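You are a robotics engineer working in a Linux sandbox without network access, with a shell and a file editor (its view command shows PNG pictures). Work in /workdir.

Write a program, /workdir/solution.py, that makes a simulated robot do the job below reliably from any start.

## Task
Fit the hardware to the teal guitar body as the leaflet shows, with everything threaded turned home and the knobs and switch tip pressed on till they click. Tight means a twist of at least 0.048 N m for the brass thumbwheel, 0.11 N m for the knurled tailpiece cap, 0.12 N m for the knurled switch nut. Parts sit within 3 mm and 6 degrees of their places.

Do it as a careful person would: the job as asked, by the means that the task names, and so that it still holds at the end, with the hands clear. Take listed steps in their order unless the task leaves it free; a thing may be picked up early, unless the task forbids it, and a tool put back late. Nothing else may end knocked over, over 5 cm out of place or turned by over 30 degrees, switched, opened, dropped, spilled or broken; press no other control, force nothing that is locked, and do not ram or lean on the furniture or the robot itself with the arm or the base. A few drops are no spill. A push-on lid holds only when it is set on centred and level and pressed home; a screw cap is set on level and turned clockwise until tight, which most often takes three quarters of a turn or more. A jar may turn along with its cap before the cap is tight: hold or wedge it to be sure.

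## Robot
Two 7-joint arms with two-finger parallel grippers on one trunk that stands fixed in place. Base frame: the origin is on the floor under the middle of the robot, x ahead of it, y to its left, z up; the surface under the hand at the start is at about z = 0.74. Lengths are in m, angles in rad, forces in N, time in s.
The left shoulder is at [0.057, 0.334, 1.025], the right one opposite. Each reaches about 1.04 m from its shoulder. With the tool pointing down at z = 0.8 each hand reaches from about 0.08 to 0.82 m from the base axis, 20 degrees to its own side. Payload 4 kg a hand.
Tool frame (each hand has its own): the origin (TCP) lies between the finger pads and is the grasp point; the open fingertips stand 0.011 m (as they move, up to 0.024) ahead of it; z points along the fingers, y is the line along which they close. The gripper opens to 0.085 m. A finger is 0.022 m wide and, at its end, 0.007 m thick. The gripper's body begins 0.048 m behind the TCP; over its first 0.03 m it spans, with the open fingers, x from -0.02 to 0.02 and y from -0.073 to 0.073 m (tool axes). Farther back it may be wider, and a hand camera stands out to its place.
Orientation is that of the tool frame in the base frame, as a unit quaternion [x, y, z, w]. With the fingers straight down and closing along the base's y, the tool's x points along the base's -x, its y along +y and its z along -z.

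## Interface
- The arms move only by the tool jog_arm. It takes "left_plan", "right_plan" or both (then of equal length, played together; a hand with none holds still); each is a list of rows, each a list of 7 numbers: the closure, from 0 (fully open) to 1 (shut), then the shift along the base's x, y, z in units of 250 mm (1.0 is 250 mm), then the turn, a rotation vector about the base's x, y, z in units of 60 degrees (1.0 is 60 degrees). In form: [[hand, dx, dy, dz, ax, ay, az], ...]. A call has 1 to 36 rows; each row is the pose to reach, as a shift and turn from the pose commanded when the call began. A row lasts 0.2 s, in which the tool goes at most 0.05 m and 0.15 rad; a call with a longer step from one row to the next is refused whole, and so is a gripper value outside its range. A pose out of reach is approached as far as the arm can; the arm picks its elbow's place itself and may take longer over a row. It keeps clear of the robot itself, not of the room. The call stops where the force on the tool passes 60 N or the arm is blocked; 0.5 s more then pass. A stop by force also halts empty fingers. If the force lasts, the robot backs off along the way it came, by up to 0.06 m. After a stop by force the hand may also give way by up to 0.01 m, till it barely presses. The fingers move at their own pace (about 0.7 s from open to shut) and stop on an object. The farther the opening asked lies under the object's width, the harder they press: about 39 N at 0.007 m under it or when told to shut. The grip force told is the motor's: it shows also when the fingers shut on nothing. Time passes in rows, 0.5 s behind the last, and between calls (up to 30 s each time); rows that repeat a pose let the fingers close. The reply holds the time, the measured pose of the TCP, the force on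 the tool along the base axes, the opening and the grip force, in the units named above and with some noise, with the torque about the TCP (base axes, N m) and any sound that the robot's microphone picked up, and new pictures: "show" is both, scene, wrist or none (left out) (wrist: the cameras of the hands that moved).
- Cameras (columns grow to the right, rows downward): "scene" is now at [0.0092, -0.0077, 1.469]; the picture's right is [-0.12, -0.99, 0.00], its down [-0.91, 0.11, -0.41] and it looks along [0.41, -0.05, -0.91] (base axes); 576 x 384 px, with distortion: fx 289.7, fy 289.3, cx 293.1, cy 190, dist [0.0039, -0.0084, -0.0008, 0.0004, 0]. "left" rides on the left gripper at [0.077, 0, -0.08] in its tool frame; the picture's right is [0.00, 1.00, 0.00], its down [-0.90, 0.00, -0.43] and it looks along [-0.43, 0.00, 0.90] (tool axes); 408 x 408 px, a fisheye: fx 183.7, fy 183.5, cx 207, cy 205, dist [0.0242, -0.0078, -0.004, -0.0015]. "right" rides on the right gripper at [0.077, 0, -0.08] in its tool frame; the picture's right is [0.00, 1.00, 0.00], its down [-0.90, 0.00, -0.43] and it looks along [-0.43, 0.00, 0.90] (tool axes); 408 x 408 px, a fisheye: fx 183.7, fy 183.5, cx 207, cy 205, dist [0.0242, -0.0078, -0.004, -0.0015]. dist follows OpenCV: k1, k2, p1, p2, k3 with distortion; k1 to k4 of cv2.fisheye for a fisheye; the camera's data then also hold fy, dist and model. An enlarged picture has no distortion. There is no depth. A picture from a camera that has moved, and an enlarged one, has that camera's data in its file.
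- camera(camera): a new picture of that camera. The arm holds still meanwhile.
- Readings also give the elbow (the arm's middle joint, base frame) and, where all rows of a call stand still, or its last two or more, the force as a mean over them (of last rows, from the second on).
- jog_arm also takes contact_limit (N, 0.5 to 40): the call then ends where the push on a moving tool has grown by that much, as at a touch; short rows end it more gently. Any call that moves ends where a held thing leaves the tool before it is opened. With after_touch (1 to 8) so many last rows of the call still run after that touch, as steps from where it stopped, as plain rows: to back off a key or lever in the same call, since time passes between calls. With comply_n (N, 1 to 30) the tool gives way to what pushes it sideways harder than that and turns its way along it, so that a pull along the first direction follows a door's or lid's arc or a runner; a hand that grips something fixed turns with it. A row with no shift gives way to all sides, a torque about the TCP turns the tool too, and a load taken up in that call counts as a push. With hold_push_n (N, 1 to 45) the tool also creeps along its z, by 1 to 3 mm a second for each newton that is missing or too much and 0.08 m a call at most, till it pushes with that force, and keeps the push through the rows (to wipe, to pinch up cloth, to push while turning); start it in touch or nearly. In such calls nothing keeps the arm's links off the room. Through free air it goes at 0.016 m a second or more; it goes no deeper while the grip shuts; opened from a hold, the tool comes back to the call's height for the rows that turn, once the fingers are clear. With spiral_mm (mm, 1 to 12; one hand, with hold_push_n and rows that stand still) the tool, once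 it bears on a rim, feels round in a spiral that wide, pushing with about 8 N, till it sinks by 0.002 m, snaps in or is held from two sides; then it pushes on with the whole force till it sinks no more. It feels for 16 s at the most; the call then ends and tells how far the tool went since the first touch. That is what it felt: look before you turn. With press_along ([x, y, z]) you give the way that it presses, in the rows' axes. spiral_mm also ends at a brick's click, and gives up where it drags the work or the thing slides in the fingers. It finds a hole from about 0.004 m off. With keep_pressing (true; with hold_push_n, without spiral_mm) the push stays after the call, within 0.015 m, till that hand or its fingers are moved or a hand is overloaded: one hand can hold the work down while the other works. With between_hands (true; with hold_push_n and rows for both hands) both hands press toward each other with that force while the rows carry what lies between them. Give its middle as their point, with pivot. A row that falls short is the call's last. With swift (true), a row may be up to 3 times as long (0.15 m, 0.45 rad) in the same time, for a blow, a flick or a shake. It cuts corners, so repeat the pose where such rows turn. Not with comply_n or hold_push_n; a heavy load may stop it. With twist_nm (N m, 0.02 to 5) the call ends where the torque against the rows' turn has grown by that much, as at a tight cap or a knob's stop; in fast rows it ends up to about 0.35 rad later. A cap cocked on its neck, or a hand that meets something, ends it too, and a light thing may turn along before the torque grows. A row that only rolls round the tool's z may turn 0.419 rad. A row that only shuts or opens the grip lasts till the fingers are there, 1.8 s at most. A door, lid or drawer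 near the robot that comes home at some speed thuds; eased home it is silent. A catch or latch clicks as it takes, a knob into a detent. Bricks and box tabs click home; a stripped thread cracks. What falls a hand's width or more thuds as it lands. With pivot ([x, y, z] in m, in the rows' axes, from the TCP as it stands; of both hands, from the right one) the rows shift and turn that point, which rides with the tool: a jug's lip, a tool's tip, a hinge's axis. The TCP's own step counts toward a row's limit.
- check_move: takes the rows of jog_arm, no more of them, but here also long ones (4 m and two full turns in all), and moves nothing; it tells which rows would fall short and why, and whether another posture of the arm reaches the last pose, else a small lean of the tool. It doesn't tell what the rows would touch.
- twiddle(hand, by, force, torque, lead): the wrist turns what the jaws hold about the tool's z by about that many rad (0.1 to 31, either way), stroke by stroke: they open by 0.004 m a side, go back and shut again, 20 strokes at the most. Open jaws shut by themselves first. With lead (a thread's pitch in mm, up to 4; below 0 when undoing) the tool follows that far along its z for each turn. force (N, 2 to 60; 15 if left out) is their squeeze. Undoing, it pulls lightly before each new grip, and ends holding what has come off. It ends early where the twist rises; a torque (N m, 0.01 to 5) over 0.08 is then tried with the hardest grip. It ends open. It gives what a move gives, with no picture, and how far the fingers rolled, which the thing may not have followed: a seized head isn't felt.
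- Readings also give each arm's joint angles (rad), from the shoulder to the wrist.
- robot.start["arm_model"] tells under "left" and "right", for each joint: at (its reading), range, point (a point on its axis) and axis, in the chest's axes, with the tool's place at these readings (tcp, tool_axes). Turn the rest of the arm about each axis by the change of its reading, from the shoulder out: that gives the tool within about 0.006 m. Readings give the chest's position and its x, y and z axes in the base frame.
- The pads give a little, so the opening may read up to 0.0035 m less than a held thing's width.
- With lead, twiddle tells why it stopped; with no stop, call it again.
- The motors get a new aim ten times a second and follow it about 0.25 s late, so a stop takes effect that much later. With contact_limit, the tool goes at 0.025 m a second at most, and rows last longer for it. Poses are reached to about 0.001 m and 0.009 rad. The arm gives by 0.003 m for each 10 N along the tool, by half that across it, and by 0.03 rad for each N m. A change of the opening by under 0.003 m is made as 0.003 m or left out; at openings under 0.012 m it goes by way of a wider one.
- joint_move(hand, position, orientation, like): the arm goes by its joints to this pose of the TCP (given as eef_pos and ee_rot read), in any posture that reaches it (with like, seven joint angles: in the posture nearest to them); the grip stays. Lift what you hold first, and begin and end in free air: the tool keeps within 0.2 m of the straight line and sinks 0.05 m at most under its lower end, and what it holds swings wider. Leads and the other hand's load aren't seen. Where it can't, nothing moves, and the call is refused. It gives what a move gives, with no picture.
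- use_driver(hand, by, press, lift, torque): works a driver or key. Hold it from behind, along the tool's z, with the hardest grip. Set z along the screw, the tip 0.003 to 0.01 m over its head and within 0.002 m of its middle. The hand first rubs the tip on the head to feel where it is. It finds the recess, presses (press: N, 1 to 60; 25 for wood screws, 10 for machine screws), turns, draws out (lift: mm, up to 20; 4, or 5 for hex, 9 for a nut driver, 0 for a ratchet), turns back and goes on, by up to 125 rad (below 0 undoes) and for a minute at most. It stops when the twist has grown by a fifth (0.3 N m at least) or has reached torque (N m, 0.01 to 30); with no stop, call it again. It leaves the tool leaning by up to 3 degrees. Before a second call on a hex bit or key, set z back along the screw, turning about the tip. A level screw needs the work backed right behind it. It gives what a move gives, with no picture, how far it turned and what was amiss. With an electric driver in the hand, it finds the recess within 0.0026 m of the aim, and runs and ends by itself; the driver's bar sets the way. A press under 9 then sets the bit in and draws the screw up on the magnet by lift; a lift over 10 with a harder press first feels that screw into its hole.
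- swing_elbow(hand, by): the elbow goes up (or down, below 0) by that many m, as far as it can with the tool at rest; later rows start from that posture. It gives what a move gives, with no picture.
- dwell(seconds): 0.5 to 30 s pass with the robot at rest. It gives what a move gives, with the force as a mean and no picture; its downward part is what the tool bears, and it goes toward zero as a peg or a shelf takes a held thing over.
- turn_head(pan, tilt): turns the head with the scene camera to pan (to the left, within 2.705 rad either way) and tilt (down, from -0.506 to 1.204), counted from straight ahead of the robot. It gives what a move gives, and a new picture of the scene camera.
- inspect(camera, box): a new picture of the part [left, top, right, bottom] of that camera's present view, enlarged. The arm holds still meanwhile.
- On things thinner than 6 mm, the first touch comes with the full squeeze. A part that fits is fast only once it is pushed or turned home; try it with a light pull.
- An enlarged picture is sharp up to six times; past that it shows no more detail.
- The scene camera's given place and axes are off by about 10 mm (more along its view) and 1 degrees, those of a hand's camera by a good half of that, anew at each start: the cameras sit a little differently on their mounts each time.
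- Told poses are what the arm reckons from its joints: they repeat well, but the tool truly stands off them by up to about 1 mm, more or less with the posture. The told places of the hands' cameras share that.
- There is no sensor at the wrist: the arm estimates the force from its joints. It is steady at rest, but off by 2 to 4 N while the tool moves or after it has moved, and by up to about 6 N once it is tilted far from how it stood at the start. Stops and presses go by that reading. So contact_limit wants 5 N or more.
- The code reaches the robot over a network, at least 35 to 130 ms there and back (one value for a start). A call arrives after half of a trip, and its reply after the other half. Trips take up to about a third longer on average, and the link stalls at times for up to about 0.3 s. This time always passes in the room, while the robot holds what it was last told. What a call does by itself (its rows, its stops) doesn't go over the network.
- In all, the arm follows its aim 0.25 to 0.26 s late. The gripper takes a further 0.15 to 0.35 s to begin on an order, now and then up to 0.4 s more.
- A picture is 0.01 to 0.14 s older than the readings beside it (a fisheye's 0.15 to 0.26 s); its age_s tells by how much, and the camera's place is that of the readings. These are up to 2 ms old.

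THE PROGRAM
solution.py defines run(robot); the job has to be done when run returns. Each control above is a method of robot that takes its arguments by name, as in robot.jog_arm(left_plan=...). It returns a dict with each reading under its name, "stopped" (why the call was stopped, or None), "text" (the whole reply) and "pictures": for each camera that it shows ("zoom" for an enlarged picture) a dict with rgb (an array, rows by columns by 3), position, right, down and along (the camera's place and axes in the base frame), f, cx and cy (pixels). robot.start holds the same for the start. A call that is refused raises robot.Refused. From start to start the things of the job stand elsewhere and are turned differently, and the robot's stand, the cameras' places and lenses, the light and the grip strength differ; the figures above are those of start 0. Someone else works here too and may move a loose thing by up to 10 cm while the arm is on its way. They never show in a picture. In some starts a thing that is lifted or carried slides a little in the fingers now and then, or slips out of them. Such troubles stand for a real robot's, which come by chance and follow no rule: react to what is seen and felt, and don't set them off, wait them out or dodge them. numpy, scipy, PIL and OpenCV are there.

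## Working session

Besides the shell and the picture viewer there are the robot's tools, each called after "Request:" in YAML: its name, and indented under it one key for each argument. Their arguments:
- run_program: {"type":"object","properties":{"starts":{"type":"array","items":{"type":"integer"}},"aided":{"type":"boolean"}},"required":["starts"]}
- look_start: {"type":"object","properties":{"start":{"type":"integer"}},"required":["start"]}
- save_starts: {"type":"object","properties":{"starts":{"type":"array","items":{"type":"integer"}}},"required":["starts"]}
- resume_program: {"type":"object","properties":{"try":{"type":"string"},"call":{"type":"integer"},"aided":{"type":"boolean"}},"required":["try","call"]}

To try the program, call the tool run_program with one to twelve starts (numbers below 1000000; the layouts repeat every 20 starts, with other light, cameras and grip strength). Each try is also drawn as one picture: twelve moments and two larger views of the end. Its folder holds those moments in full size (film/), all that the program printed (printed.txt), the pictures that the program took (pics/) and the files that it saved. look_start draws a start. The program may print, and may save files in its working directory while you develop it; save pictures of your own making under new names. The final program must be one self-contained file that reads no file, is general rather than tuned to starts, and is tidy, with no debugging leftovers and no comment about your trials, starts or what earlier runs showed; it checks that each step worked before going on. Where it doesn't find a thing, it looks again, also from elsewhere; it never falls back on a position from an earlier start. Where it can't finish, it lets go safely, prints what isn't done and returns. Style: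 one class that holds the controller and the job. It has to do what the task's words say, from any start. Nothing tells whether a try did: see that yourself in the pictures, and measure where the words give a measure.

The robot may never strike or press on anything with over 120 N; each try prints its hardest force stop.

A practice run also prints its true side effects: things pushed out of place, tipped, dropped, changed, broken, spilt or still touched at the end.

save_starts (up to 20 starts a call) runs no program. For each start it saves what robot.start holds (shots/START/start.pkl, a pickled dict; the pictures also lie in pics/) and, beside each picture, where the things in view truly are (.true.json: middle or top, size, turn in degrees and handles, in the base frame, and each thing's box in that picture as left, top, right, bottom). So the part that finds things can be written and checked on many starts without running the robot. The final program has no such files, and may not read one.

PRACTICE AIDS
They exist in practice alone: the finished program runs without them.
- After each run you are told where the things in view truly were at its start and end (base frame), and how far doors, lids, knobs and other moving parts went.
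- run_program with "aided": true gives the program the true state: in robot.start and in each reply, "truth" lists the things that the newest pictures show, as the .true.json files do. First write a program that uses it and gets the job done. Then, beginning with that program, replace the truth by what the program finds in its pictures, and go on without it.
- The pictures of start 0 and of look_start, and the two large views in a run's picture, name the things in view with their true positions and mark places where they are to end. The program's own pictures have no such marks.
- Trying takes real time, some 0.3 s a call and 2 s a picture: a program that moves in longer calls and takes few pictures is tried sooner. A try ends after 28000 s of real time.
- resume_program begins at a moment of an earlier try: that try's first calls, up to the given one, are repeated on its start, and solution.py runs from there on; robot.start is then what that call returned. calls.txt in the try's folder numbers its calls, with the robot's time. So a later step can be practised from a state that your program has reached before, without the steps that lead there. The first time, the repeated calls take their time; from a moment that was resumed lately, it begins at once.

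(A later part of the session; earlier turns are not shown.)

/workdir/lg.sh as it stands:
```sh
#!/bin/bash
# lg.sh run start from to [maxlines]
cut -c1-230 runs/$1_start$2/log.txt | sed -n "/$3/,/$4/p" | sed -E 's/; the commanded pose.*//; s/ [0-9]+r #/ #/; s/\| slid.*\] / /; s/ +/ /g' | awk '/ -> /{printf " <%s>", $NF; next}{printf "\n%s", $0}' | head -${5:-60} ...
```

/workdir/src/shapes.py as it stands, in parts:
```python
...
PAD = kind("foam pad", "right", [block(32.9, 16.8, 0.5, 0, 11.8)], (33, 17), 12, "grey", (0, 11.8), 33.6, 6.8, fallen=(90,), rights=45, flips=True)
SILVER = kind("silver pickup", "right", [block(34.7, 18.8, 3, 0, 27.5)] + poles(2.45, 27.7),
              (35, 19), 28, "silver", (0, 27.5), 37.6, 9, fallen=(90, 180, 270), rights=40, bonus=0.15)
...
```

Request:
run_program:
  starts: [32,33,34,35,36,37,38,39,40,41,42,43]

```text
start 32: the program ran to its end; ended at 1875 s after 1171 calls; force stops 0; side effects: none; picture: runs/035_start32/film.png
truly, at the start (base frame, m): teal guitar body middle [0.583, 0.037, 0.774], turned -92.0 degrees; grey foam pad middle [0.545, -0.267, 0.754], turned 23.0 degrees; silver neck pickup middle [0.64, -0.258, 0.762], turned 0.0 degrees; cream pickup ring middle [0.79, -0.271, 0.75], turned -73.0 degrees; grey foam pad middle [0.521, -0.356, 0.754], turned 72.0 degrees; black bridge pickup middle [0.603, -0.456, 0.754], turned -68.0 degrees; cream pickup ring middle [0.78, -0.373, 0.751], turned 142.0 degrees; saddle bridge middle [0.655, 0.41, 0.754], turned 0.0 degrees; tailpiece bar middle [0.735, 0.455, 0.755], turned 153.0 degrees; round jack plate middle [0.846, 0.329, 0.753], turned -176.0 degrees; cream switch washer middle [0.485, -0.24, 0.756], turned -180.0 degrees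; brass thumbwheel middle [0.58, 0.455, 0.757], turned -180.0 degrees; knurled tailpiece cap middle [0.606, 0.355, 0.755], turned -112.0 degrees; brass thumbwheel middle [0.58, 0.405, 0.757], turned -180.0 degrees; knurled tailpiece cap middle [0.615, 0.288, 0.755], turned 66.0 degrees; black volume knob middle [0.5, 0.458, 0.756], turned 180.0 degrees
truly, at the end (base frame, m): teal guitar body middle [0.592, 0.036, 0.774], turned -90.0 degrees; grey foam pad middle [0.545, -0.267, 0.754], turned 23.0 degrees; silver neck pickup middle [0.665, -0.332, 0.767], turned -45.0 degrees; cream pickup ring middle [0.79, -0.271, 0.75], turned -73.0 degrees; grey foam pad middle [0.593, -0.02, 0.766], turned 90.0 degrees; black bridge pickup middle [0.603, -0.456, 0.754], turned -68.0 degrees; cream pickup ring middle [0.78, -0.373, 0.751], turned 142.0 degrees; saddle bridge middle [0.655, 0.41, 0.754], turned 0.0 degrees; tailpiece bar middle [0.735, 0.455, 0.755], turned 153.0 degrees; round jack plate middle [0.846, 0.329, 0.753], turned -176.0 degrees; cream switch washer middle [0.601, -0.015, 0.759], turned -180.0 degrees; brass thumbwheel middle [0.629, 0.118, 0.79], turned -122.0 degrees; knurled tailpiece cap middle [0.606, 0.355, 0.755], turned -112.0 degrees; brass thumbwheel middle [0.58, 0.405, 0.757], turned -180.0 degrees; knurled tailpiece cap middle [0.615, 0.288, 0.755], turned 66.0 degrees; black volume knob middle [0.5, 0.458, 0.756], turned -180.0 degrees
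failed seats [13, 3] reached 3

start 33: the program ran to its end; ended at 1588 s after 962 calls; force stops 0; side effects: none; picture: runs/035_start33/film.png
truly, at the start (base frame, m): teal guitar body middle [0.57, 0.077, 0.774], turned -89.0 degrees; grey foam pad middle [0.505, -0.208, 0.754], turned 0.0 degrees; silver neck pickup middle [0.59, -0.208, 0.762], turned 0.0 degrees; cream pickup ring middle [0.739, -0.244, 0.75], turned -17.0 degrees; grey foam pad middle [0.496, -0.324, 0.754], turned 144.0 degrees; black bridge pickup middle [0.533, -0.41, 0.754], turned -120.0 degrees; cream pickup ring middle [0.731, -0.351, 0.75], turned -119.0 degrees; saddle bridge middle [0.622, 0.529, 0.754], turned -32.0 degrees; tailpiece bar middle [0.675, 0.46, 0.755], turned 0.0 degrees; round jack plate middle [0.667, 0.358, 0.761], turned -37.0 degrees; cream switch washer middle [0.435, -0.19, 0.756], turned 180.0 degrees; brass thumbwheel middle [0.53, 0.505, 0.757], turned -180.0 degrees; knurled tailpiece cap middle [0.588, 0.335, 0.755], turned 16.0 degrees; brass thumbwheel middle [0.53, 0.455, 0.757], turned 180.0 degrees; knurled tailpiece cap middle [0.498, 0.362, 0.755], turned 47.0 degrees; black volume knob middle [0.572, 0.451, 0.756], turned -178.0 degrees
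truly, at the end (base frame, m): teal guitar body middle [0.572, 0.077, 0.774], turned -89.0 degrees; grey foam pad middle [0.575, 0.021, 0.766], turned -86.0 degrees; silver neck pickup middle [0.561, -0.201, 0.767], turned 88.0 degrees; cream pickup ring middle [0.739, -0.244, 0.75], turned -17.0 degrees; grey foam pad middle [0.496, -0.324, 0.754], turned 144.0 degrees; black bridge pickup middle [0.533, -0.41, 0.754], turned -120.0 degrees; cream pickup ring middle [0.731, -0.351, 0.75], turned -119.0 degrees; saddle bridge middle [0.622, 0.529, 0.754], turned -32.0 degrees; tailpiece bar middle [0.675, 0.46, 0.755], turned 0.0 degrees; round jack plate middle [0.667, 0.358, 0.761], turned -37.0 degrees; brass thumbwheel middle [0.607, 0.16, 0.79], turned 178.0 degrees; knurled tailpiece cap middle [0.588, 0.335, 0.755], turned 16.0 degrees; brass thumbwheel middle [0.53, 0.455, 0.757], turned -180.0 degrees; knurled tailpiece cap middle [0.498, 0.362, 0.755], turned 47.0 degrees; black volume knob middle [0.572, 0.451, 0.756], turned -178.0 degrees; black volume knob middle [0.431, 0.526, 0.756], turned -173.0 degrees
failed seats [13, 3] reached 3

start 34: the program ran to its end; ended at 1303 s after 843 calls; force stops 0; side effects: none; picture: runs/035_start34/film.png
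truly, at the start (base frame, m): teal guitar body middle [0.461, -0.008, 0.774], turned -90.0 degrees; grey foam pad middle [0.422, -0.288, 0.754], turned 142.0 degrees; silver neck pickup middle [0.49, -0.308, 0.762], turned 0.0 degrees; cream pickup ring middle [0.57, -0.295, 0.752], turned 33.0 degrees; grey foam pad middle [0.607, -0.469, 0.752], turned 169.0 degrees; black bridge pickup middle [0.448, -0.507, 0.754], turned -43.0 degrees; cream pickup ring middle [0.627, -0.39, 0.751], turned -91.0 degrees; saddle bridge middle [0.461, 0.409, 0.754], turned 178.0 degrees; tailpiece bar middle [0.629, 0.331, 0.754], turned -113.0 degrees; round jack plate middle [0.656, 0.25, 0.753], turned -41.0 degrees; cream switch washer middle [0.335, -0.29, 0.756], turned 180.0 degrees; brass thumbwheel middle [0.43, 0.405, 0.757], turned 180.0 degrees; knurled tailpiece cap middle [0.369, 0.277, 0.755], turned 79.0 degrees; brass thumbwheel middle [0.43, 0.355, 0.757], turned 180.0 degrees; knurled tailpiece cap middle [0.4, 0.252, 0.755], turned 5.0 degrees; black volume knob middle [0.526, 0.417, 0.756], turned 63.0 degrees
truly, at the end (base frame, m): teal guitar body middle [0.464, -0.008, 0.774], turned -89.0 degrees; grey foam pad middle [0.467, -0.064, 0.764], turned 94.0 degrees; silver neck pickup middle [0.469, -0.369, 0.762], turned -45.0 degrees; cream pickup ring middle [0.57, -0.295, 0.752], turned 33.0 degrees; grey foam pad middle [0.607, -0.469, 0.752], turned 169.0 degrees; black bridge pickup middle [0.448, -0.507, 0.754], turned -43.0 degrees; cream pickup ring middle [0.627, -0.39, 0.751], turned -91.0 degrees; saddle bridge middle [0.461, 0.409, 0.754], turned 178.0 degrees; tailpiece bar middle [0.629, 0.331, 0.754], turned -113.0 degrees; round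 jack plate middle [0.656, 0.25, 0.753], turned -41.0 degrees; cream switch washer middle [0.374, -0.07, 0.785], turned -37.0 degrees; brass thumbwheel middle [0.499, 0.075, 0.79], turned 151.0 degrees; knurled tailpiece cap middle [0.369, 0.277, 0.755], turned 79.0 degrees; brass thumbwheel middle [0.43, 0.355, 0.757], turned 180.0 degrees; knurled tailpiece cap middle [0.4, 0.252, 0.755], turned 5.0 degrees; black volume knob middle [0.526, 0.417, 0.756], turned 63.0 degrees
failed seats [3] reached 3

start 35: the program ran to its end; ended at 1204 s after 746 calls; force stops 0; side effects: none; picture: runs/035_start35/film.png
truly, at the start (base frame, m): teal guitar body middle [0.451, 0.091, 0.774], turned -91.0 degrees; grey foam pad middle [0.437, -0.164, 0.754], turned 88.0 degrees; silver neck pickup middle [0.478, -0.221, 0.762], turned 82.0 degrees; cream pickup ring middle [0.578, -0.205, 0.752], turned 0.0 degrees; grey foam pad middle [0.405, -0.312, 0.754], turned 0.0 degrees; black bridge pickup middle [0.491, -0.289, 0.762], turned -105.0 degrees; cream pickup ring middle [0.605, -0.326, 0.752], turned 45.0 degrees; saddle bridge middle [0.53, 0.434, 0.754], turned -164.0 degrees; tailpiece bar middle [0.61, 0.515, 0.755], turned 149.0 degrees; round jack plate middle [0.677, 0.386, 0.753], turned -178.0 degrees; cream switch washer middle [0.335, -0.19, 0.756], turned 180.0 degrees; brass thumbwheel middle [0.43, 0.505, 0.757], turned 180.0 degrees; knurled tailpiece cap middle [0.385, 0.391, 0.755], turned -85.0 degrees; brass thumbwheel middle [0.43, 0.455, 0.757], turned 180.0 degrees; knurled tailpiece cap middle [0.512, 0.356, 0.755], turned -71.0 degrees; black volume knob middle [0.479, 0.537, 0.754], turned 20.0 degrees
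truly, at the end (base frame, m): teal guitar body middle [0.454, 0.091, 0.774], turned -91.0 degrees; grey foam pad middle [0.453, 0.036, 0.764], turned 89.0 degrees; silver neck pickup middle [0.418, -0.183, 0.771], turned 107.0 degrees; cream pickup ring middle [0.578, -0.205, 0.752], turned 0.0 degrees; grey foam pad middle [0.41, -0.226, 0.754], turned -1.0 degrees; black bridge pickup middle [0.491, -0.289, 0.762], turned -105.0 degrees; cream pickup ring middle [0.605, -0.326, 0.752], turned 45.0 degrees; saddle bridge middle [0.53, 0.434, 0.754], turned -164.0 degrees; tailpiece bar middle [0.61, 0.515, 0.755], turned 149.0 degrees; round jack plate middle [0.677, 0.386, 0.753], turned -178.0 degrees; cream switch washer middle [0.361, 0.033, 0.785], turned -39.0 degrees; brass thumbwheel middle [0.43, 0.505, 0.757], turned 180.0 degrees; knurled tailpiece cap middle [0.385, 0.391, 0.755], turned -85.0 degrees; brass thumbwheel middle [0.492, 0.173, 0.79], turned 133.0 degrees; knurled tailpiece cap middle [0.512, 0.356, 0.755], turned -71.0 degrees; black volume knob middle [0.479, 0.537, 0.754], turned 20.0 degrees
failed seats [3] reached 3

start 36: the program ran to its end; ended at 686 s after 428 calls; force stops 0; side effects: none; picture: runs/035_start36/film.png
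truly, at the start (base frame, m): teal guitar body middle [0.565, 0.135, 0.774], turned -90.0 degrees; grey foam pad middle [0.519, -0.147, 0.754], turned 47.0 degrees; silver neck pickup middle [0.59, -0.158, 0.762], turned 0.0 degrees; cream pickup ring middle [0.678, -0.155, 0.752], turned 0.0 degrees; grey foam pad middle [0.426, -0.276, 0.754], turned -85.0 degrees; black bridge pickup middle [0.58, -0.297, 0.762], turned -2.0 degrees; cream pickup ring middle [0.712, -0.275, 0.752], turned -91.0 degrees; saddle bridge middle [0.628, 0.491, 0.754], turned 175.0 degrees; tailpiece bar middle [0.714, 0.529, 0.755], turned 88.0 degrees; round jack plate middle [0.64, 0.415, 0.761], turned 180.0 degrees; cream switch washer middle [0.435, -0.14, 0.756], turned 180.0 degrees; brass thumbwheel middle [0.53, 0.555, 0.757], turned 180.0 degrees; brass thumbwheel middle [0.53, 0.505, 0.757], turned 180.0 degrees; knurled tailpiece cap middle [0.497, 0.439, 0.755], turned -58.0 degrees; black volume knob middle [0.47, 0.575, 0.756], turned 100.0 degrees; black volume knob middle [0.491, 0.513, 0.756], turned 151.0 degrees
truly, at the end (base frame, m): teal guitar body middle [0.565, 0.135, 0.774], turned -90.0 degrees; grey foam pad middle [0.519, -0.147, 0.754], turned 47.0 degrees; silver neck pickup middle [0.566, 0.08, 0.784], turned -90.0 degrees; cream pickup ring middle [0.678, -0.155, 0.752], turned 0.0 degrees; grey foam pad middle [0.566, 0.079, 0.764], turned -90.0 degrees; black bridge pickup middle [0.58, -0.297, 0.762], turned -2.0 degrees; cream pickup ring middle [0.712, -0.275, 0.752], turned -91.0 degrees; saddle bridge middle [0.628, 0.491, 0.754], turned 175.0 degrees; tailpiece bar middle [0.714, 0.529, 0.755], turned 88.0 degrees; round jack plate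 middle [0.64, 0.415, 0.761], turned 180.0 degrees; cream switch washer middle [0.473, 0.075, 0.785], turned -172.0 degrees; brass thumbwheel middle [0.602, 0.217, 0.79], turned 50.0 degrees; knurled tailpiece cap middle [0.552, 0.372, 0.748], turned -4.0 degrees; brass thumbwheel middle [0.53, 0.505, 0.757], turned 180.0 degrees; knurled tailpiece cap middle [0.497, 0.439, 0.755], turned -58.0 degrees; black volume knob middle [0.47, 0.575, 0.756], turned 100.0 degrees
failed seats [] reached 3

start 37: the program ran to its end; ended at 1260 s after 820 calls; force stops 0; side effects: none; picture: runs/035_start37/film.png
truly, at the start (base frame, m): teal guitar body middle [0.515, 0.035, 0.774], turned -90.0 degrees; grey foam pad middle [0.455, -0.258, 0.754], turned 0.0 degrees; silver neck pickup middle [0.54, -0.258, 0.762], turned 0.0 degrees; cream pickup ring middle [0.628, -0.255, 0.752], turned 0.0 degrees; grey foam pad middle [0.402, -0.391, 0.754], turned -20.0 degrees; black bridge pickup middle [0.49, -0.459, 0.754], turned -92.0 degrees; cream pickup ring middle [0.654, -0.41, 0.751], turned 61.0 degrees; saddle bridge middle [0.536, 0.399, 0.754], turned 24.0 degrees; tailpiece bar middle [0.662, 0.408, 0.755], turned -87.0 degrees; round jack plate middle [0.598, 0.291, 0.761], turned 129.0 degrees; cream switch washer middle [0.385, -0.24, 0.756], turned -180.0 degrees; brass thumbwheel middle [0.48, 0.455, 0.757], turned 180.0 degrees; knurled tailpiece cap middle [0.476, 0.308, 0.755], turned 45.0 degrees; brass thumbwheel middle [0.48, 0.405, 0.757], turned -180.0 degrees; knurled tailpiece cap middle [0.551, 0.321, 0.755], turned -95.0 degrees; black volume knob middle [0.534, 0.468, 0.756], turned -7.0 degrees
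truly, at the end (base frame, m): teal guitar body middle [0.519, 0.036, 0.774], turned -89.0 degrees; grey foam pad middle [0.455, -0.258, 0.754], turned 0.0 degrees; silver neck pickup middle [0.521, -0.021, 0.784], turned -89.0 degrees; cream pickup ring middle [0.628, -0.255, 0.752], turned 0.0 degrees; grey foam pad middle [0.521, -0.02, 0.764], turned -91.0 degrees; black bridge pickup middle [0.49, -0.459, 0.754], turned -92.0 degrees; cream pickup ring middle [0.654, -0.41, 0.751], turned 61.0 degrees; saddle bridge middle [0.536, 0.399, 0.754], turned 24.0 degrees; tailpiece bar middle [0.662, 0.408, 0.755], turned -87.0 degrees; round jack plate middle [0.598, 0.291, 0.761], turned 129.0 degrees; cream switch washer middle [0.429, -0.026, 0.785], turned 176.0 degrees; brass thumbwheel middle [0.555, 0.118, 0.79], turned -177.0 degrees; knurled tailpiece cap middle [0.476, 0.308, 0.755], turned 44.0 degrees; brass thumbwheel middle [0.48, 0.405, 0.757], turned 180.0 degrees; knurled tailpiece cap middle [0.551, 0.321, 0.755], turned -95.0 degrees; black volume knob middle [0.534, 0.468, 0.756], turned -7.0 degrees
failed seats [] reached 3

start 38: the program ran to its end; ended at 824 s after 549 calls; force stops 0; side effects: none; picture: runs/035_start38/film.png
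truly, at the start (base frame, m): teal guitar body middle [0.441, -0.014, 0.774], turned -88.0 degrees; grey foam pad middle [0.413, -0.324, 0.754], turned 122.0 degrees; silver neck pickup middle [0.49, -0.308, 0.762], turned 0.0 degrees; cream pickup ring middle [0.578, -0.305, 0.752], turned 0.0 degrees; grey foam pad middle [0.392, -0.443, 0.754], turned -64.0 degrees; black bridge pickup middle [0.502, -0.43, 0.762], turned 8.0 degrees; cream pickup ring middle [0.605, -0.468, 0.75], turned 149.0 degrees; saddle bridge middle [0.505, 0.36, 0.754], turned 0.0 degrees; tailpiece bar middle [0.643, 0.402, 0.75], turned -2.0 degrees; round jack plate middle [0.713, 0.26, 0.753], turned 54.0 degrees; cream switch washer middle [0.335, -0.29, 0.756], turned 180.0 degrees; brass thumbwheel middle [0.43, 0.405, 0.757], turned 180.0 degrees; knurled tailpiece cap middle [0.464, 0.311, 0.755], turned -151.0 degrees; brass thumbwheel middle [0.43, 0.355, 0.757], turned 180.0 degrees; knurled tailpiece cap middle [0.383, 0.274, 0.755], turned 80.0 degrees; black volume knob middle [0.367, 0.364, 0.756], turned -85.0 degrees
truly, at the end (base frame, m): teal guitar body middle [0.442, -0.014, 0.774], turned -87.0 degrees; grey foam pad middle [0.446, -0.07, 0.764], turned 95.0 degrees; silver neck pickup middle [0.445, -0.069, 0.784], turned -87.0 degrees; cream pickup ring middle [0.578, -0.305, 0.752], turned 0.0 degrees; grey foam pad middle [0.392, -0.443, 0.754], turned -64.0 degrees; black bridge pickup middle [0.502, -0.43, 0.762], turned 8.0 degrees; cream pickup ring middle [0.605, -0.468, 0.75], turned 149.0 degrees; saddle bridge middle [0.505, 0.36, 0.754], turned 0.0 degrees; tailpiece bar middle [0.643, 0.402, 0.75], turned -2.0 degrees; round jack plate middle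 [0.713, 0.26, 0.753], turned 54.0 degrees; cream switch washer middle [0.353, -0.077, 0.785], turned -104.0 degrees; brass thumbwheel middle [0.43, 0.405, 0.757], turned 180.0 degrees; knurled tailpiece cap middle [0.464, 0.311, 0.755], turned -151.0 degrees; brass thumbwheel middle [0.476, 0.07, 0.79], turned 169.0 degrees; knurled tailpiece cap middle [0.383, 0.274, 0.755], turned 80.0 degrees; black volume knob middle [0.367, 0.364, 0.756], turned -85.0 degrees
failed seats [] reached 3

start 39: the program ran to its end; ended at 1709 s after 1220 calls; force stops 0; side effects: none; picture: runs/035_start39/film.png
truly, at the start (base frame, m): teal guitar body middle [0.452, 0.036, 0.774], turned -91.0 degrees; grey foam pad middle [0.438, -0.273, 0.754], turned -174.0 degrees; silver neck pickup middle [0.49, -0.258, 0.762], turned 0.0 degrees; cream pickup ring middle [0.604, -0.269, 0.752], turned 75.0 degrees; grey foam pad middle [0.382, -0.344, 0.754], turned 177.0 degrees; black bridge pickup middle [0.496, -0.394, 0.762], turned -147.0 degrees; cream pickup ring middle [0.597, -0.395, 0.752], turned 29.0 degrees; saddle bridge middle [0.515, 0.419, 0.754], turned 128.0 degrees; tailpiece bar middle [0.575, 0.41, 0.755], turned 0.0 degrees; round jack plate middle [0.673, 0.318, 0.753], turned 72.0 degrees; cream switch washer middle [0.335, -0.24, 0.756], turned 180.0 degrees; brass thumbwheel middle [0.43, 0.455, 0.757], turned 180.0 degrees; knurled tailpiece cap middle [0.51, 0.293, 0.755], turned 42.0 degrees; brass thumbwheel middle [0.43, 0.405, 0.757], turned 180.0 degrees; knurled tailpiece cap middle [0.396, 0.371, 0.755], turned 87.0 degrees; black volume knob middle [0.322, 0.433, 0.756], turned 164.0 degrees
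truly, at the end (base frame, m): teal guitar body middle [0.463, 0.02, 0.774], turned -88.0 degrees; grey foam pad middle [0.464, -0.035, 0.764], turned -88.0 degrees; silver neck pickup middle [0.49, -0.258, 0.762], turned 0.0 degrees; cream pickup ring middle [0.604, -0.269, 0.752], turned 75.0 degrees; grey foam pad middle [0.382, -0.344, 0.754], turned 177.0 degrees; black bridge pickup middle [0.496, -0.394, 0.762], turned -147.0 degrees; cream pickup ring middle [0.597, -0.395, 0.752], turned 29.0 degrees; saddle bridge middle [0.515, 0.419, 0.754], turned 128.0 degrees; tailpiece bar middle [0.575, 0.41, 0.755], turned 0.0 degrees; round jack plate middle [0.673, 0.318, 0.753], turned 72.0 degrees; cream switch washer middle [0.374, -0.042, 0.785], turned -48.0 degrees; brass thumbwheel middle [0.43, 0.455, 0.757], turned 180.0 degrees; knurled tailpiece cap middle [0.51, 0.293, 0.755], turned 42.0 degrees; brass thumbwheel middle [0.498, 0.103, 0.79], turned 157.0 degrees; knurled tailpiece cap middle [0.396, 0.371, 0.755], turned 87.0 degrees; black volume knob middle [0.322, 0.433, 0.756], turned 164.0 degrees
failed seats [1] reached 1

start 40: the program ran to its end; ended at 1585 s after 995 calls; force stops 0; side effects: none; picture: runs/035_start40/film.png
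truly, at the start (base frame, m): teal guitar body middle [0.465, -0.015, 0.774], turned -90.0 degrees; grey foam pad middle [0.405, -0.308, 0.754], turned 0.0 degrees; silver neck pickup middle [0.486, -0.323, 0.762], turned 0.0 degrees; cream pickup ring middle [0.61, -0.304, 0.752], turned 163.0 degrees; grey foam pad middle [0.386, -0.475, 0.751], turned 126.0 degrees; black bridge pickup middle [0.483, -0.492, 0.754], turned 99.0 degrees; cream pickup ring middle [0.589, -0.452, 0.752], turned -140.0 degrees; saddle bridge middle [0.505, 0.36, 0.754], turned 0.0 degrees; tailpiece bar middle [0.607, 0.379, 0.755], turned 92.0 degrees; round jack plate middle [0.599, 0.271, 0.761], turned 66.0 degrees; cream switch washer middle [0.335, -0.29, 0.756], turned 180.0 degrees; brass thumbwheel middle [0.43, 0.405, 0.757], turned 180.0 degrees; knurled tailpiece cap middle [0.488, 0.234, 0.755], turned -131.0 degrees; brass thumbwheel middle [0.43, 0.355, 0.757], turned 180.0 degrees; knurled tailpiece cap middle [0.474, 0.301, 0.755], turned -26.0 degrees; black volume knob middle [0.556, 0.439, 0.753], turned -9.0 degrees
truly, at the end (base frame, m): teal guitar body middle [0.474, -0.018, 0.774], turned -88.0 degrees; grey foam pad middle [0.477, -0.073, 0.766], turned -88.0 degrees; silver neck pickup middle [0.477, -0.074, 0.786], turned -88.0 degrees; cream pickup ring middle [0.61, -0.304, 0.752], turned 163.0 degrees; grey foam pad middle [0.386, -0.475, 0.751], turned 126.0 degrees; black bridge pickup middle [0.483, -0.492, 0.754], turned 99.0 degrees; cream pickup ring middle [0.589, -0.452, 0.752], turned -140.0 degrees; saddle bridge middle [0.505, 0.36, 0.754], turned 0.0 degrees; tailpiece bar middle [0.607, 0.379, 0.755], turned 92.0 degrees; round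 jack plate middle [0.599, 0.271, 0.761], turned 66.0 degrees; brass thumbwheel middle [0.509, 0.065, 0.79], turned -163.0 degrees; knurled tailpiece cap middle [0.488, 0.234, 0.755], turned -131.0 degrees; brass thumbwheel middle [0.43, 0.355, 0.757], turned 180.0 degrees; knurled tailpiece cap middle [0.474, 0.301, 0.755], turned -26.0 degrees; black volume knob middle [0.556, 0.439, 0.753], turned -8.0 degrees; black volume knob middle [0.332, 0.423, 0.756], turned 13.0 degrees
failed seats [13] reached 3

start 41: the program ran to its end; ended at 1228 s after 780 calls; force stops 0; side effects: none; picture: runs/035_start41/film.png
truly, at the start (base frame, m): teal guitar body middle [0.465, 0.142, 0.774], turned -89.0 degrees; grey foam pad middle [0.405, -0.158, 0.754], turned 0.0 degrees; silver neck pickup middle [0.49, -0.158, 0.762], turned 0.0 degrees; cream pickup ring middle [0.578, -0.155, 0.752], turned 0.0 degrees; grey foam pad middle [0.343, -0.309, 0.754], turned 110.0 degrees; black bridge pickup middle [0.49, -0.262, 0.762], turned 0.0 degrees; cream pickup ring middle [0.577, -0.279, 0.752], turned 35.0 degrees; saddle bridge middle [0.505, 0.51, 0.754], turned 0.0 degrees; tailpiece bar middle [0.607, 0.487, 0.755], turned 177.0 degrees; round jack plate middle [0.683, 0.432, 0.753], turned 134.0 degrees; cream switch washer middle [0.335, -0.14, 0.756], turned 180.0 degrees; brass thumbwheel middle [0.43, 0.555, 0.757], turned 180.0 degrees; knurled tailpiece cap middle [0.405, 0.447, 0.755], turned -144.0 degrees; brass thumbwheel middle [0.43, 0.505, 0.757], turned 180.0 degrees; knurled tailpiece cap middle [0.48, 0.438, 0.755], turned 177.0 degrees; black volume knob middle [0.396, 0.577, 0.756], turned -2.0 degrees
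truly, at the end (base frame, m): teal guitar body middle [0.467, 0.142, 0.774], turned -88.0 degrees; grey foam pad middle [0.47, 0.087, 0.764], turned -89.0 degrees; silver neck pickup middle [0.47, 0.086, 0.784], turned -88.0 degrees; cream pickup ring middle [0.578, -0.155, 0.752], turned 0.0 degrees; grey foam pad middle [0.343, -0.309, 0.754], turned 110.0 degrees; black bridge pickup middle [0.49, -0.262, 0.762], turned 0.0 degrees; cream pickup ring middle [0.577, -0.279, 0.752], turned 35.0 degrees; saddle bridge middle [0.505, 0.51, 0.754], turned 0.0 degrees; tailpiece bar middle [0.607, 0.487, 0.755], turned 177.0 degrees; round jack plate middle [0.683, 0.432, 0.753], turned 134.0 degrees; cream switch washer middle [0.378, 0.079, 0.785], turned -93.0 degrees; brass thumbwheel middle [0.502, 0.225, 0.79], turned -19.0 degrees; knurled tailpiece cap middle [0.405, 0.447, 0.755], turned -144.0 degrees; brass thumbwheel middle [0.43, 0.505, 0.757], turned 180.0 degrees; knurled tailpiece cap middle [0.48, 0.438, 0.755], turned 177.0 degrees; black volume knob middle [0.396, 0.577, 0.756], turned -2.0 degrees
failed seats [] reached 3

start 42: the program ran to its end; ended at 1609 s after 910 calls; force stops 0; side effects: none; picture: runs/035_start42/film.png
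truly, at the start (base frame, m): teal guitar body middle [0.515, -0.015, 0.774], turned -90.0 degrees; grey foam pad middle [0.456, -0.309, 0.754], turned 2.0 degrees; silver neck pickup middle [0.541, -0.271, 0.762], turned 87.0 degrees; cream pickup ring middle [0.659, -0.312, 0.752], turned 170.0 degrees; grey foam pad middle [0.427, -0.407, 0.754], turned 166.0 degrees; black bridge pickup middle [0.58, -0.502, 0.754], turned 13.0 degrees; cream pickup ring middle [0.682, -0.459, 0.75], turned -87.0 degrees; saddle bridge middle [0.551, 0.359, 0.754], turned -3.0 degrees; tailpiece bar middle [0.637, 0.409, 0.755], turned -30.0 degrees; round jack plate middle [0.617, 0.254, 0.761], turned 65.0 degrees; cream switch washer middle [0.386, -0.294, 0.756], turned -178.0 degrees; brass thumbwheel middle [0.479, 0.408, 0.757], turned 177.0 degrees; knurled tailpiece cap middle [0.499, 0.306, 0.755], turned 132.0 degrees; brass thumbwheel middle [0.476, 0.358, 0.757], turned 177.0 degrees; knurled tailpiece cap middle [0.494, 0.225, 0.748], turned 176.0 degrees; black volume knob middle [0.428, 0.428, 0.756], turned -43.0 degrees
truly, at the end (base frame, m): teal guitar body middle [0.518, -0.015, 0.774], turned -89.0 degrees; grey foam pad middle [0.52, -0.072, 0.764], turned -90.0 degrees; silver neck pickup middle [0.512, -0.301, 0.767], turned 90.0 degrees; cream pickup ring middle [0.659, -0.312, 0.752], turned 170.0 degrees; grey foam pad middle [0.427, -0.407, 0.754], turned 166.0 degrees; black bridge pickup middle [0.58, -0.502, 0.754], turned 13.0 degrees; cream pickup ring middle [0.682, -0.459, 0.75], turned -87.0 degrees; saddle bridge middle [0.551, 0.359, 0.754], turned -3.0 degrees; tailpiece bar middle [0.637, 0.409, 0.755], turned -30.0 degrees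; round jack plate middle [0.617, 0.254, 0.761], turned 65.0 degrees; cream switch washer middle [0.428, -0.076, 0.785], turned -66.0 degrees; brass thumbwheel middle [0.554, 0.067, 0.79], turned 173.0 degrees; knurled tailpiece cap middle [0.499, 0.306, 0.755], turned 132.0 degrees; brass thumbwheel middle [0.476, 0.358, 0.757], turned 177.0 degrees; knurled tailpiece cap middle [0.494, 0.225, 0.748], turned 176.0 degrees; black volume knob middle [0.428, 0.428, 0.756], turned -43.0 degrees
failed seats [3] reached 3

start 43: the program ran to its end; ended at 1423 s after 936 calls; force stops 0; side effects: none; picture: runs/035_start43/film.png
truly, at the start (base frame, m): teal guitar body middle [0.504, 0.088, 0.774], turned -90.0 degrees; grey foam pad middle [0.455, -0.208, 0.754], turned 0.0 degrees; silver neck pickup middle [0.515, -0.191, 0.762], turned 166.0 degrees; cream pickup ring middle [0.608, -0.227, 0.752], turned -5.0 degrees; grey foam pad middle [0.422, -0.352, 0.754], turned -70.0 degrees; black bridge pickup middle [0.54, -0.411, 0.754], turned 178.0 degrees; cream pickup ring middle [0.649, -0.367, 0.749], turned 104.0 degrees; saddle bridge middle [0.564, 0.487, 0.754], turned -170.0 degrees; tailpiece bar middle [0.653, 0.422, 0.755], turned 154.0 degrees; round jack plate middle [0.59, 0.365, 0.761], turned 180.0 degrees; cream switch washer middle [0.385, -0.19, 0.756], turned 180.0 degrees; brass thumbwheel middle [0.48, 0.505, 0.757], turned 180.0 degrees; knurled tailpiece cap middle [0.455, 0.392, 0.755], turned -14.0 degrees; brass thumbwheel middle [0.48, 0.455, 0.757], turned 180.0 degrees; knurled tailpiece cap middle [0.54, 0.375, 0.755], turned 166.0 degrees; black volume knob middle [0.409, 0.538, 0.753], turned 38.0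 degrees
truly, at the end (base frame, m): teal guitar body middle [0.505, 0.088, 0.774], turned -89.0 degrees; grey foam pad middle [0.506, 0.033, 0.764], turned 92.0 degrees; silver neck pickup middle [0.507, 0.032, 0.784], turned 91.0 degrees; cream pickup ring middle [0.608, -0.227, 0.752], turned -5.0 degrees; grey foam pad middle [0.422, -0.352, 0.754], turned -70.0 degrees; black bridge pickup middle [0.54, -0.411, 0.754], turned 178.0 degrees; cream pickup ring middle [0.649, -0.367, 0.749], turned 105.0 degrees; saddle bridge middle [0.564, 0.487, 0.754], turned -170.0 degrees; tailpiece bar middle [0.653, 0.422, 0.755], turned 154.0 degrees; round jack plate middle [0.59, 0.365, 0.761], turned 180.0 degrees; cream switch washer middle [0.656, -0.276, 0.749], turned -114.0 degrees; brass thumbwheel middle [0.48, 0.505, 0.757], turned 180.0 degrees; knurled tailpiece cap middle [0.455, 0.392, 0.755], turned -14.0 degrees; brass thumbwheel middle [0.541, 0.171, 0.79], turned -32.0 degrees; knurled tailpiece cap middle [0.54, 0.375, 0.755], turned 166.0 degrees; black volume knob middle [0.409, 0.538, 0.753], turned 38.0 degrees
failed seats [13] reached 3
```

```bash
cd /workdir; for s in 32 33 34 35 36 37 38 39 40 41 42 43; do echo "== $s"; grep -E "RESULT|INJECT|SETBACK" runs/035_start$s/log.txt | sed -E 's/^\[([0-9]+)s ([0-9]+)r #[0-9]+\] /\1|/; s/SETBACK the //; s/switch washer/W/; s/silver pickup/S/; s/ +/ /g' | grep -v "injected" | awk '{k=$0; sub(/^[0-9]+\|/,"",k); if(k==p){n++}else{if(p!="")printf "%s%s; ",p,(n>1?" x"n:""); p=k;n=1}} END{print p}' | cut -c1-1100; done
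```

```text
== 32
INJECT W row 6 of 13 at [ -91.05 -140.04 19.05]; W isn't where it was expected ; INJECT W row 4 of 12 at [-134.13 -114.21 20.41]; W slipped out of the fingers ; W isn't in its place ; W isn't where it was expected ; W can't be slid  x8; RESULT 13 W ['late', 'any'] False attempts 14 secs 631.80; INJECT thumbwheel row 0 of 17 at [ -5.86 388.59 -6.59]; INJECT thumbwheel row 0 of 17 at [ -4.68 384.33 -7.01]; thumbwheel slides over its thread and must be turned over ; RESULT 6 thumbwheel ['any', 'any'] True attempts 7 secs 381.80; RESULT 1 foam pad plain True attempts 1 secs 41.50; INJECT invert S; RESULT inverted S True 3; S isn't where it was expected ; S has moved  x2; S lies the other way round ; RESULT 3 S ['invert'] False attempts 14 secs 689.00
== 33
INJECT W row 7 of 12 at [-101.58 -102.17 30.21]; W isn't in its place ; INJECT W row 2 of 8 at [-108.23 -71.44 42.49]; W isn't in its place ; body has moved ; W slipped out of the fingers ; W isn't where it was expected ; W can't be slid  x7; RESULT 13 W ['late', 'any'] False attempts 13 secs 575.10; INJECT thumbwheel row 13 of 18 at [ 26.82 132.28 42.4 ]; thumbwheel isn't in its place ; INJECT thumbwheel row 0 of 6 at [ 26.02 145.46 42.04]; RESULT 6 thumbwheel ['any', 'any'] True attempts 4 secs 250.00; RESULT 1 foam pad plain True attempts 1 secs 44.50; INJECT invert S; S isn't where it was expected ; S lies the other way round ; S isn't where it was expected ; RESULT inverted S True 4; S has moved ; S slipped out of the fingers ; S isn't where it was expected ; S slipped out of the fingers ; SETBACK out of time  x7; RESULT 3 S ['invert'] False attempts 14 secs 589.70
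== 34
INJECT W row 10 of 13 at [-92.17 -61.79 47.23]; W isn't in its place ; INJECT W row 2 of 10 at [-112.33 -87.26 38.82]; W wasn't made out in the fingers ; W isn't in its place ; RESULT 13 W ['late', 'any'] True attempts 6 secs 382.80; INJECT thumbwheel row 0 of 18 at [-20.79 389.1 -3.92]; INJECT thumbwheel row 13 of 18 at [ 27.83 130.31 42.1 ]; thumbwheel isn't in its place ; RESULT 6 thumbwheel ['any', 'any'] True attempts 4 secs 226.40; RESULT 1 foam pad plain True attempts 1 secs 40.90; INJECT invert S; S isn't where it was expected  x2; S wasn't found ; S lies the other way round ; RESULT inverted S True 6; SETBACK out of time  x13; RESULT 3 S ['invert'] False attempts 14 secs 542.30
== 35
INJECT W row 9 of 13 at [-93.73 -83.97 44.86]; W isn't in its place ; W was missed ; INJECT W row 7 of 14 at [-100.86 -65.26 45.52]; W isn't in its place ; RESULT 13 W ['late', 'any'] True attempts 6 secs 343.20; INJECT thumbwheel row 3 of 15 at [ -7.23 272.68 -2.49]; INJECT thumbwheel row 7 of 12 at [ 25.83 129.14 42.86]; thumbwheel isn't in its place ; RESULT 6 thumbwheel ['any', 'any'] True attempts 4 secs 235.00; foam pad has moved ; RESULT 1 foam pad plain True attempts 2 secs 68.80; INJECT invert S; S isn't where it was expected ; S lies the other way round ; S isn't where it was expected ; S lies the other way round  x2; S isn't where it was expected ; RESULT inverted S False 6; SETBACK out of time  x13; RESULT 3 S ['invert'] False attempts 14 secs 439.70
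== 36
INJECT W row 11 of 13 at [-92. -60.7 36. ]; RESULT 13 W ['late', 'any'] True attempts 2 secs 58.70; INJECT thumbwheel row 12 of 18 at [ 21.94 152.83 42.06]; INJECT thumbwheel row 4 of 6 at [37. 81.3 30.5]; thumbwheel isn't in its place ; thumbwheel slides over its thread and must be turned over ; RESULT 6 thumbwheel ['any', 'any'] True attempts 7 secs 353.10; RESULT 1 foam pad plain True attempts 1 secs 43.10; INJECT invert S; RESULT inverted S True 1; RESULT 3 S ['invert'] True attempts 3 secs 121.90
== 37
INJECT W row 6 of 12 at [-103.05 -124.01 18.97]; INJECT W row 3 of 8 at [-102.69 -77.64 44.71]; W isn't in its place ; W was missed ; body has moved ; edge beside the washer wasn't made out ; W can't go on as it is held ; RESULT 13 W ['late', 'any'] True attempts 8 secs 563.40; INJECT thumbwheel row 8 of 18 at [ 7.05 231.44 17.43]; INJECT thumbwheel row 0 of 11 at [ 5.35 247.88 12.66]; RESULT 6 thumbwheel ['any', 'any'] True attempts 3 secs 219.90; RESULT 1 foam pad plain True attempts 1 secs 42.70; INJECT invert S; S lies the other way round  x3; S has moved ; RESULT inverted S False 6; S isn't where it was expected ; RESULT 3 S ['invert'] True attempts 4 secs 326.70
== 38
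INJECT W row 7 of 12 at [ -96.98 -103.63 31.69]; W isn't in its place ; INJECT W row 8 of 10 at [-92. -60.7 36. ]; RESULT 13 W ['late', 'any'] True attempts 4 secs 183.90; INJECT thumbwheel row 4 of 15 at [ 17.73 258.5 9.67]; INJECT thumbwheel row 9 of 12 at [36.29 87.56 36.06]; thumbwheel isn't in its place ; RESULT 6 thumbwheel ['any', 'any'] True attempts 4 secs 228.60; RESULT 1 foam pad plain True attempts 1 secs 41.00; INJECT invert S; S isn't where it was expected ; S lies the other way round ; RESULT inverted S True 4; RESULT 3 S ['invert'] True attempts 3 secs 260.10
== 39
INJECT W row 10 of 13 at [-92.15 -62.32 46.64]; W isn't in its place ; INJECT W row 3 of 9 at [-88.18 -68.75 45.03]; W isn't in its place ; W was missed  x7; RESULT 13 W ['late', 'any'] True attempts 12 secs 847.60; INJECT thumbwheel row 1 of 16 at [-10.05 323.38 -17.73]; INJECT thumbwheel row 6 of 14 at [ 15.31 191.62 17.01]; SETBACK there was no room for the fingers at the thumbwheel ; RESULT 6 thumbwheel ['any', 'any'] True attempts 4 secs 309.10; foam pad doesn't sit right ; foam pad can't be slid  x8; foam pad wasn't found ; SETBACK out of time  x4; RESULT 1 foam pad plain False attempts 14 secs 440.60
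== 40
INJECT W row 7 of 13 at [-101.92 -117.41 21.88]; INJECT W row 5 of 8 at [-92.71 -61.77 44.5 ]; W isn't in its place ; body has moved ; W slipped out of the fingers ; W isn't where it was expected ; W can't be slid  x8; RESULT 13 W ['late', 'any'] False attempts 13 secs 600.60; INJECT thumbwheel row 16 of 18 at [37. 81.3 30.5]; thumbwheel isn't in its place ; INJECT thumbwheel row 3 of 8 at [36.83 86.19 36.74]; thumbwheel isn't in its place ; thumbwheel slides over its thread and must be turned over ; RESULT 6 thumbwheel ['any', 'any'] True attempts 8 secs 370.60; RESULT 1 foam pad plain True attempts 1 secs 43.60; INJECT invert S; S isn't where it was expected ; RESULT inverted S True 4; S isn't where it was expected ; RESULT 3 S ['invert'] True attempts 5 secs 448.00
== 41
INJECT W row 10 of 13 at [-92.63 -63.72 45.09]; W isn't in its place ; INJECT W row 5 of 13 at [-105.35 -65.88 44.22]; W isn't in its place ; body has moved ; RESULT 13 W ['late', 'any'] True attempts 6 secs 381.30; INJECT thumbwheel row 16 of 18 at [37. 81.3 30.5]; thumbwheel isn't in its place ; INJECT thumbwheel row 1 of 11 at [29.83 99.73 41.5 ]; thumbwheel isn't in its place ; thumbwheel slides over its thread and must be turned over ; thumbwheel has moved ; thumbwheel isn't where it was expected ; RESULT 6 thumbwheel ['any', 'any'] True attempts 10 secs 416.50; RESULT 1 foam pad plain True attempts 1 secs 41.10; INJECT invert S; S isn't where it was expected ; RESULT inverted S True 4; RESULT 3 S ['invert'] True attempts 3 secs 276.10
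== 42
INJECT W row 10 of 13 at [-92.45 -63.36 45.32]; W isn't in its place ; INJECT W row 3 of 12 at [-110.85 -85.42 39.24]; RESULT 13 W ['late', 'any'] True attempts 4 secs 289.40; INJECT thumbwheel row 8 of 18 at [ 5.99 233.05 17.47]; INJECT thumbwheel row 11 of 16 at [ 31.14 110.87 42.54]; thumbwheel isn't in its place ; thumbwheel slides over its thread and must be turned over ; RESULT 6 thumbwheel ['any', 'any'] True attempts 7 secs 369.80; RESULT 1 foam pad plain True attempts 1 secs 44.10; INJECT invert S; S isn't where it was expected  x4; S has moved ; RESULT inverted S False 6; SETBACK out of time  x13; RESULT 3 S ['invert'] False attempts 14 secs 785.40
== 43
INJECT W row 9 of 13 at [-95.15 -85.07 45.12]; W isn't in its place ; INJECT W row 4 of 10 at [-104.03 -71.58 42.51]; W isn't in its place ; body has moved ; edge beside the washer wasn't made out ; W isn't where it was expected ; edge beside the washer wasn't made out  x7; RESULT 13 W ['late', 'any'] False attempts 14 secs 711.10; INJECT thumbwheel row 0 of 15 at [-14.34 336.32 -10.84]; INJECT thumbwheel row 12 of 14 at [37. 81.3 30.5]; thumbwheel isn't in its place ; thumbwheel slides over its thread and must be turned over ; RESULT 6 thumbwheel ['any', 'any'] True attempts 9 secs 434.90; RESULT 1 foam pad plain True attempts 1 secs 42.30; INJECT invert S; RESULT inverted S True 1; RESULT 3 S ['invert'] True attempts 3 secs 121.60
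```

```bash
cd /workdir; ./lg.sh 035 39 "===== foam pad" "wasn't found" 32; grep -n "refound\|nudged" runs/035_start39/log.txt | cut -c1-200
```

```text
[1262s #950] ===== foam pad 1
[1274s #957] target [ 0.53 -0.6 -0.05] 0.03 fit 0.93 <137_target>
[1281s #963] examined foam pad [ 436.94 -273.3 752.11] [-0.04 0.56 -0.3 ] tilt 0.00 fit 0.88 colour 0.00 <138_examine>
[1286s #966] hover [0.58 0.36 0.39] fit 0.93 yaw, tip 0.11 [-0. 0. -0.] cost 3.32 (75.6, 65.6) True depth 6.80 <139_hover>
[1289s #968] gripped 49.60 21.70 short -0.04 [ 0.3 0.43 -1.75 -0.13 0.29 -0.09]
[1294s #972] in hand [-0.09 -0.04 0.52] [-0.02 -1.78 0.04] 0.85 0.87 w 44.90 <140_held>
[1294s #972] target [ 0.03 0.03 -0.63] 0.12 fit 0.91 <141_target>
[1296s #973] over entry [ 0.47 0.3 -10.07 -0.05 -0.13 0.06] yaw 1.60
[1298s #974] lowered 0 foot -8.39 wanted -6.37 [-0.4 -0.09] [1.7, -2.0, -0.6] 44.90
[1303s #979] checked [0.32 1.69 1.41] 0.74 fit 0.84 colour 0.00 <142_check>
[1308s #985] checked again [ 0.48 -0.59 4.01 4.04 -9.65 -178.31] 1.33 fit 0.74 0.93 <143_recheck>
[1308s #985] SETBACK the foam pad doesn't sit right 
[1322s #993] target [ 0.12 -0.09 0.34] -0.04 fit 0.92 <144_target>
[1332s #999] examined foam pad [463.79 -36.74 762.06] [-0.83 -0.1 -4.22] tilt 0.94 fit 0.82 colour 0.00 <145_examine>
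[1332s #999] SETBACK the foam pad can't be slid 
[1352s #1007] target [0.12 0.02 0.13] -0.00 fit 0.92 <146_target>
[1362s #1013] examined foam pad [463.54 -36.33 761.97] [-0.24 0.42 -0.09] tilt 1.60 fit 0.77 colour 0.00 <147_examine>
[1362s #1013] SETBACK the foam pad can't be slid 
[1382s #1021] target [-0.15 0.03 -0.19] 0.03 fit 0.92 <148_target>
[1392s #1027] examined foam pad [463.46 -36.09 761.75] [-0.08 0.24 -0.22] tilt 1.22 fit 0.74 colour 0.00 <149_examine>
[1392s #1027] SETBACK the foam pad can't be slid 
[1413s #1035] target [-0.05 -0.09 0.08] -0.03 fit 0.93 <150_target>
[1423s #1041] examined foam pad [463.51 -36.04 761.53] [ 0.04 0.05 -0.22] tilt 3.05 fit 0.82 colour 0.00 <151_examine>
[1423s #1041] SETBACK the foam pad can't be slid 
[1444s #1049] target [ 0.15 0.2 -0.27] 0.01 fit 0.94 <152_target>
[1453s #1055] examined foam pad [463.55 -36. 761.86] [0.04 0.04 0.33] tilt 0.68 fit 0.81 colour 0.00 <153_examine>
[1453s #1055] SETBACK the foam pad can't be slid 
[1474s #1063] target [-0. -0.11 0.2 ] 0.00 fit 0.90 <154_target>
[1483s #1069] examined foam pad [464.09 -35.81 761.86] [ 0.54 0.19 -0. ] tilt 3.31 fit 0.81 colour 0.00 <155_examine>
[1483s #1069] SETBACK the foam pad can't be slid 
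[1502s #1077] target [-0. -0.01 -0.3 ] -0.01 fit 0.96 <156_target>

329:[975s 1434r #805] body refound [464.35  33.81 782.47  -0.     0.     0.04] 0.78
361:[1120s 1704r #896] nudged [2.1, 5.4, -0.3] 18
362:[1133s 1722r #908] body refound [463.1   20.27 782.42   0.     0.     0.03] 0.79
455:[1690s 2850r #1209] body refound [462.8   19.7  782.84   0.     0.     0.03] 0.74
```

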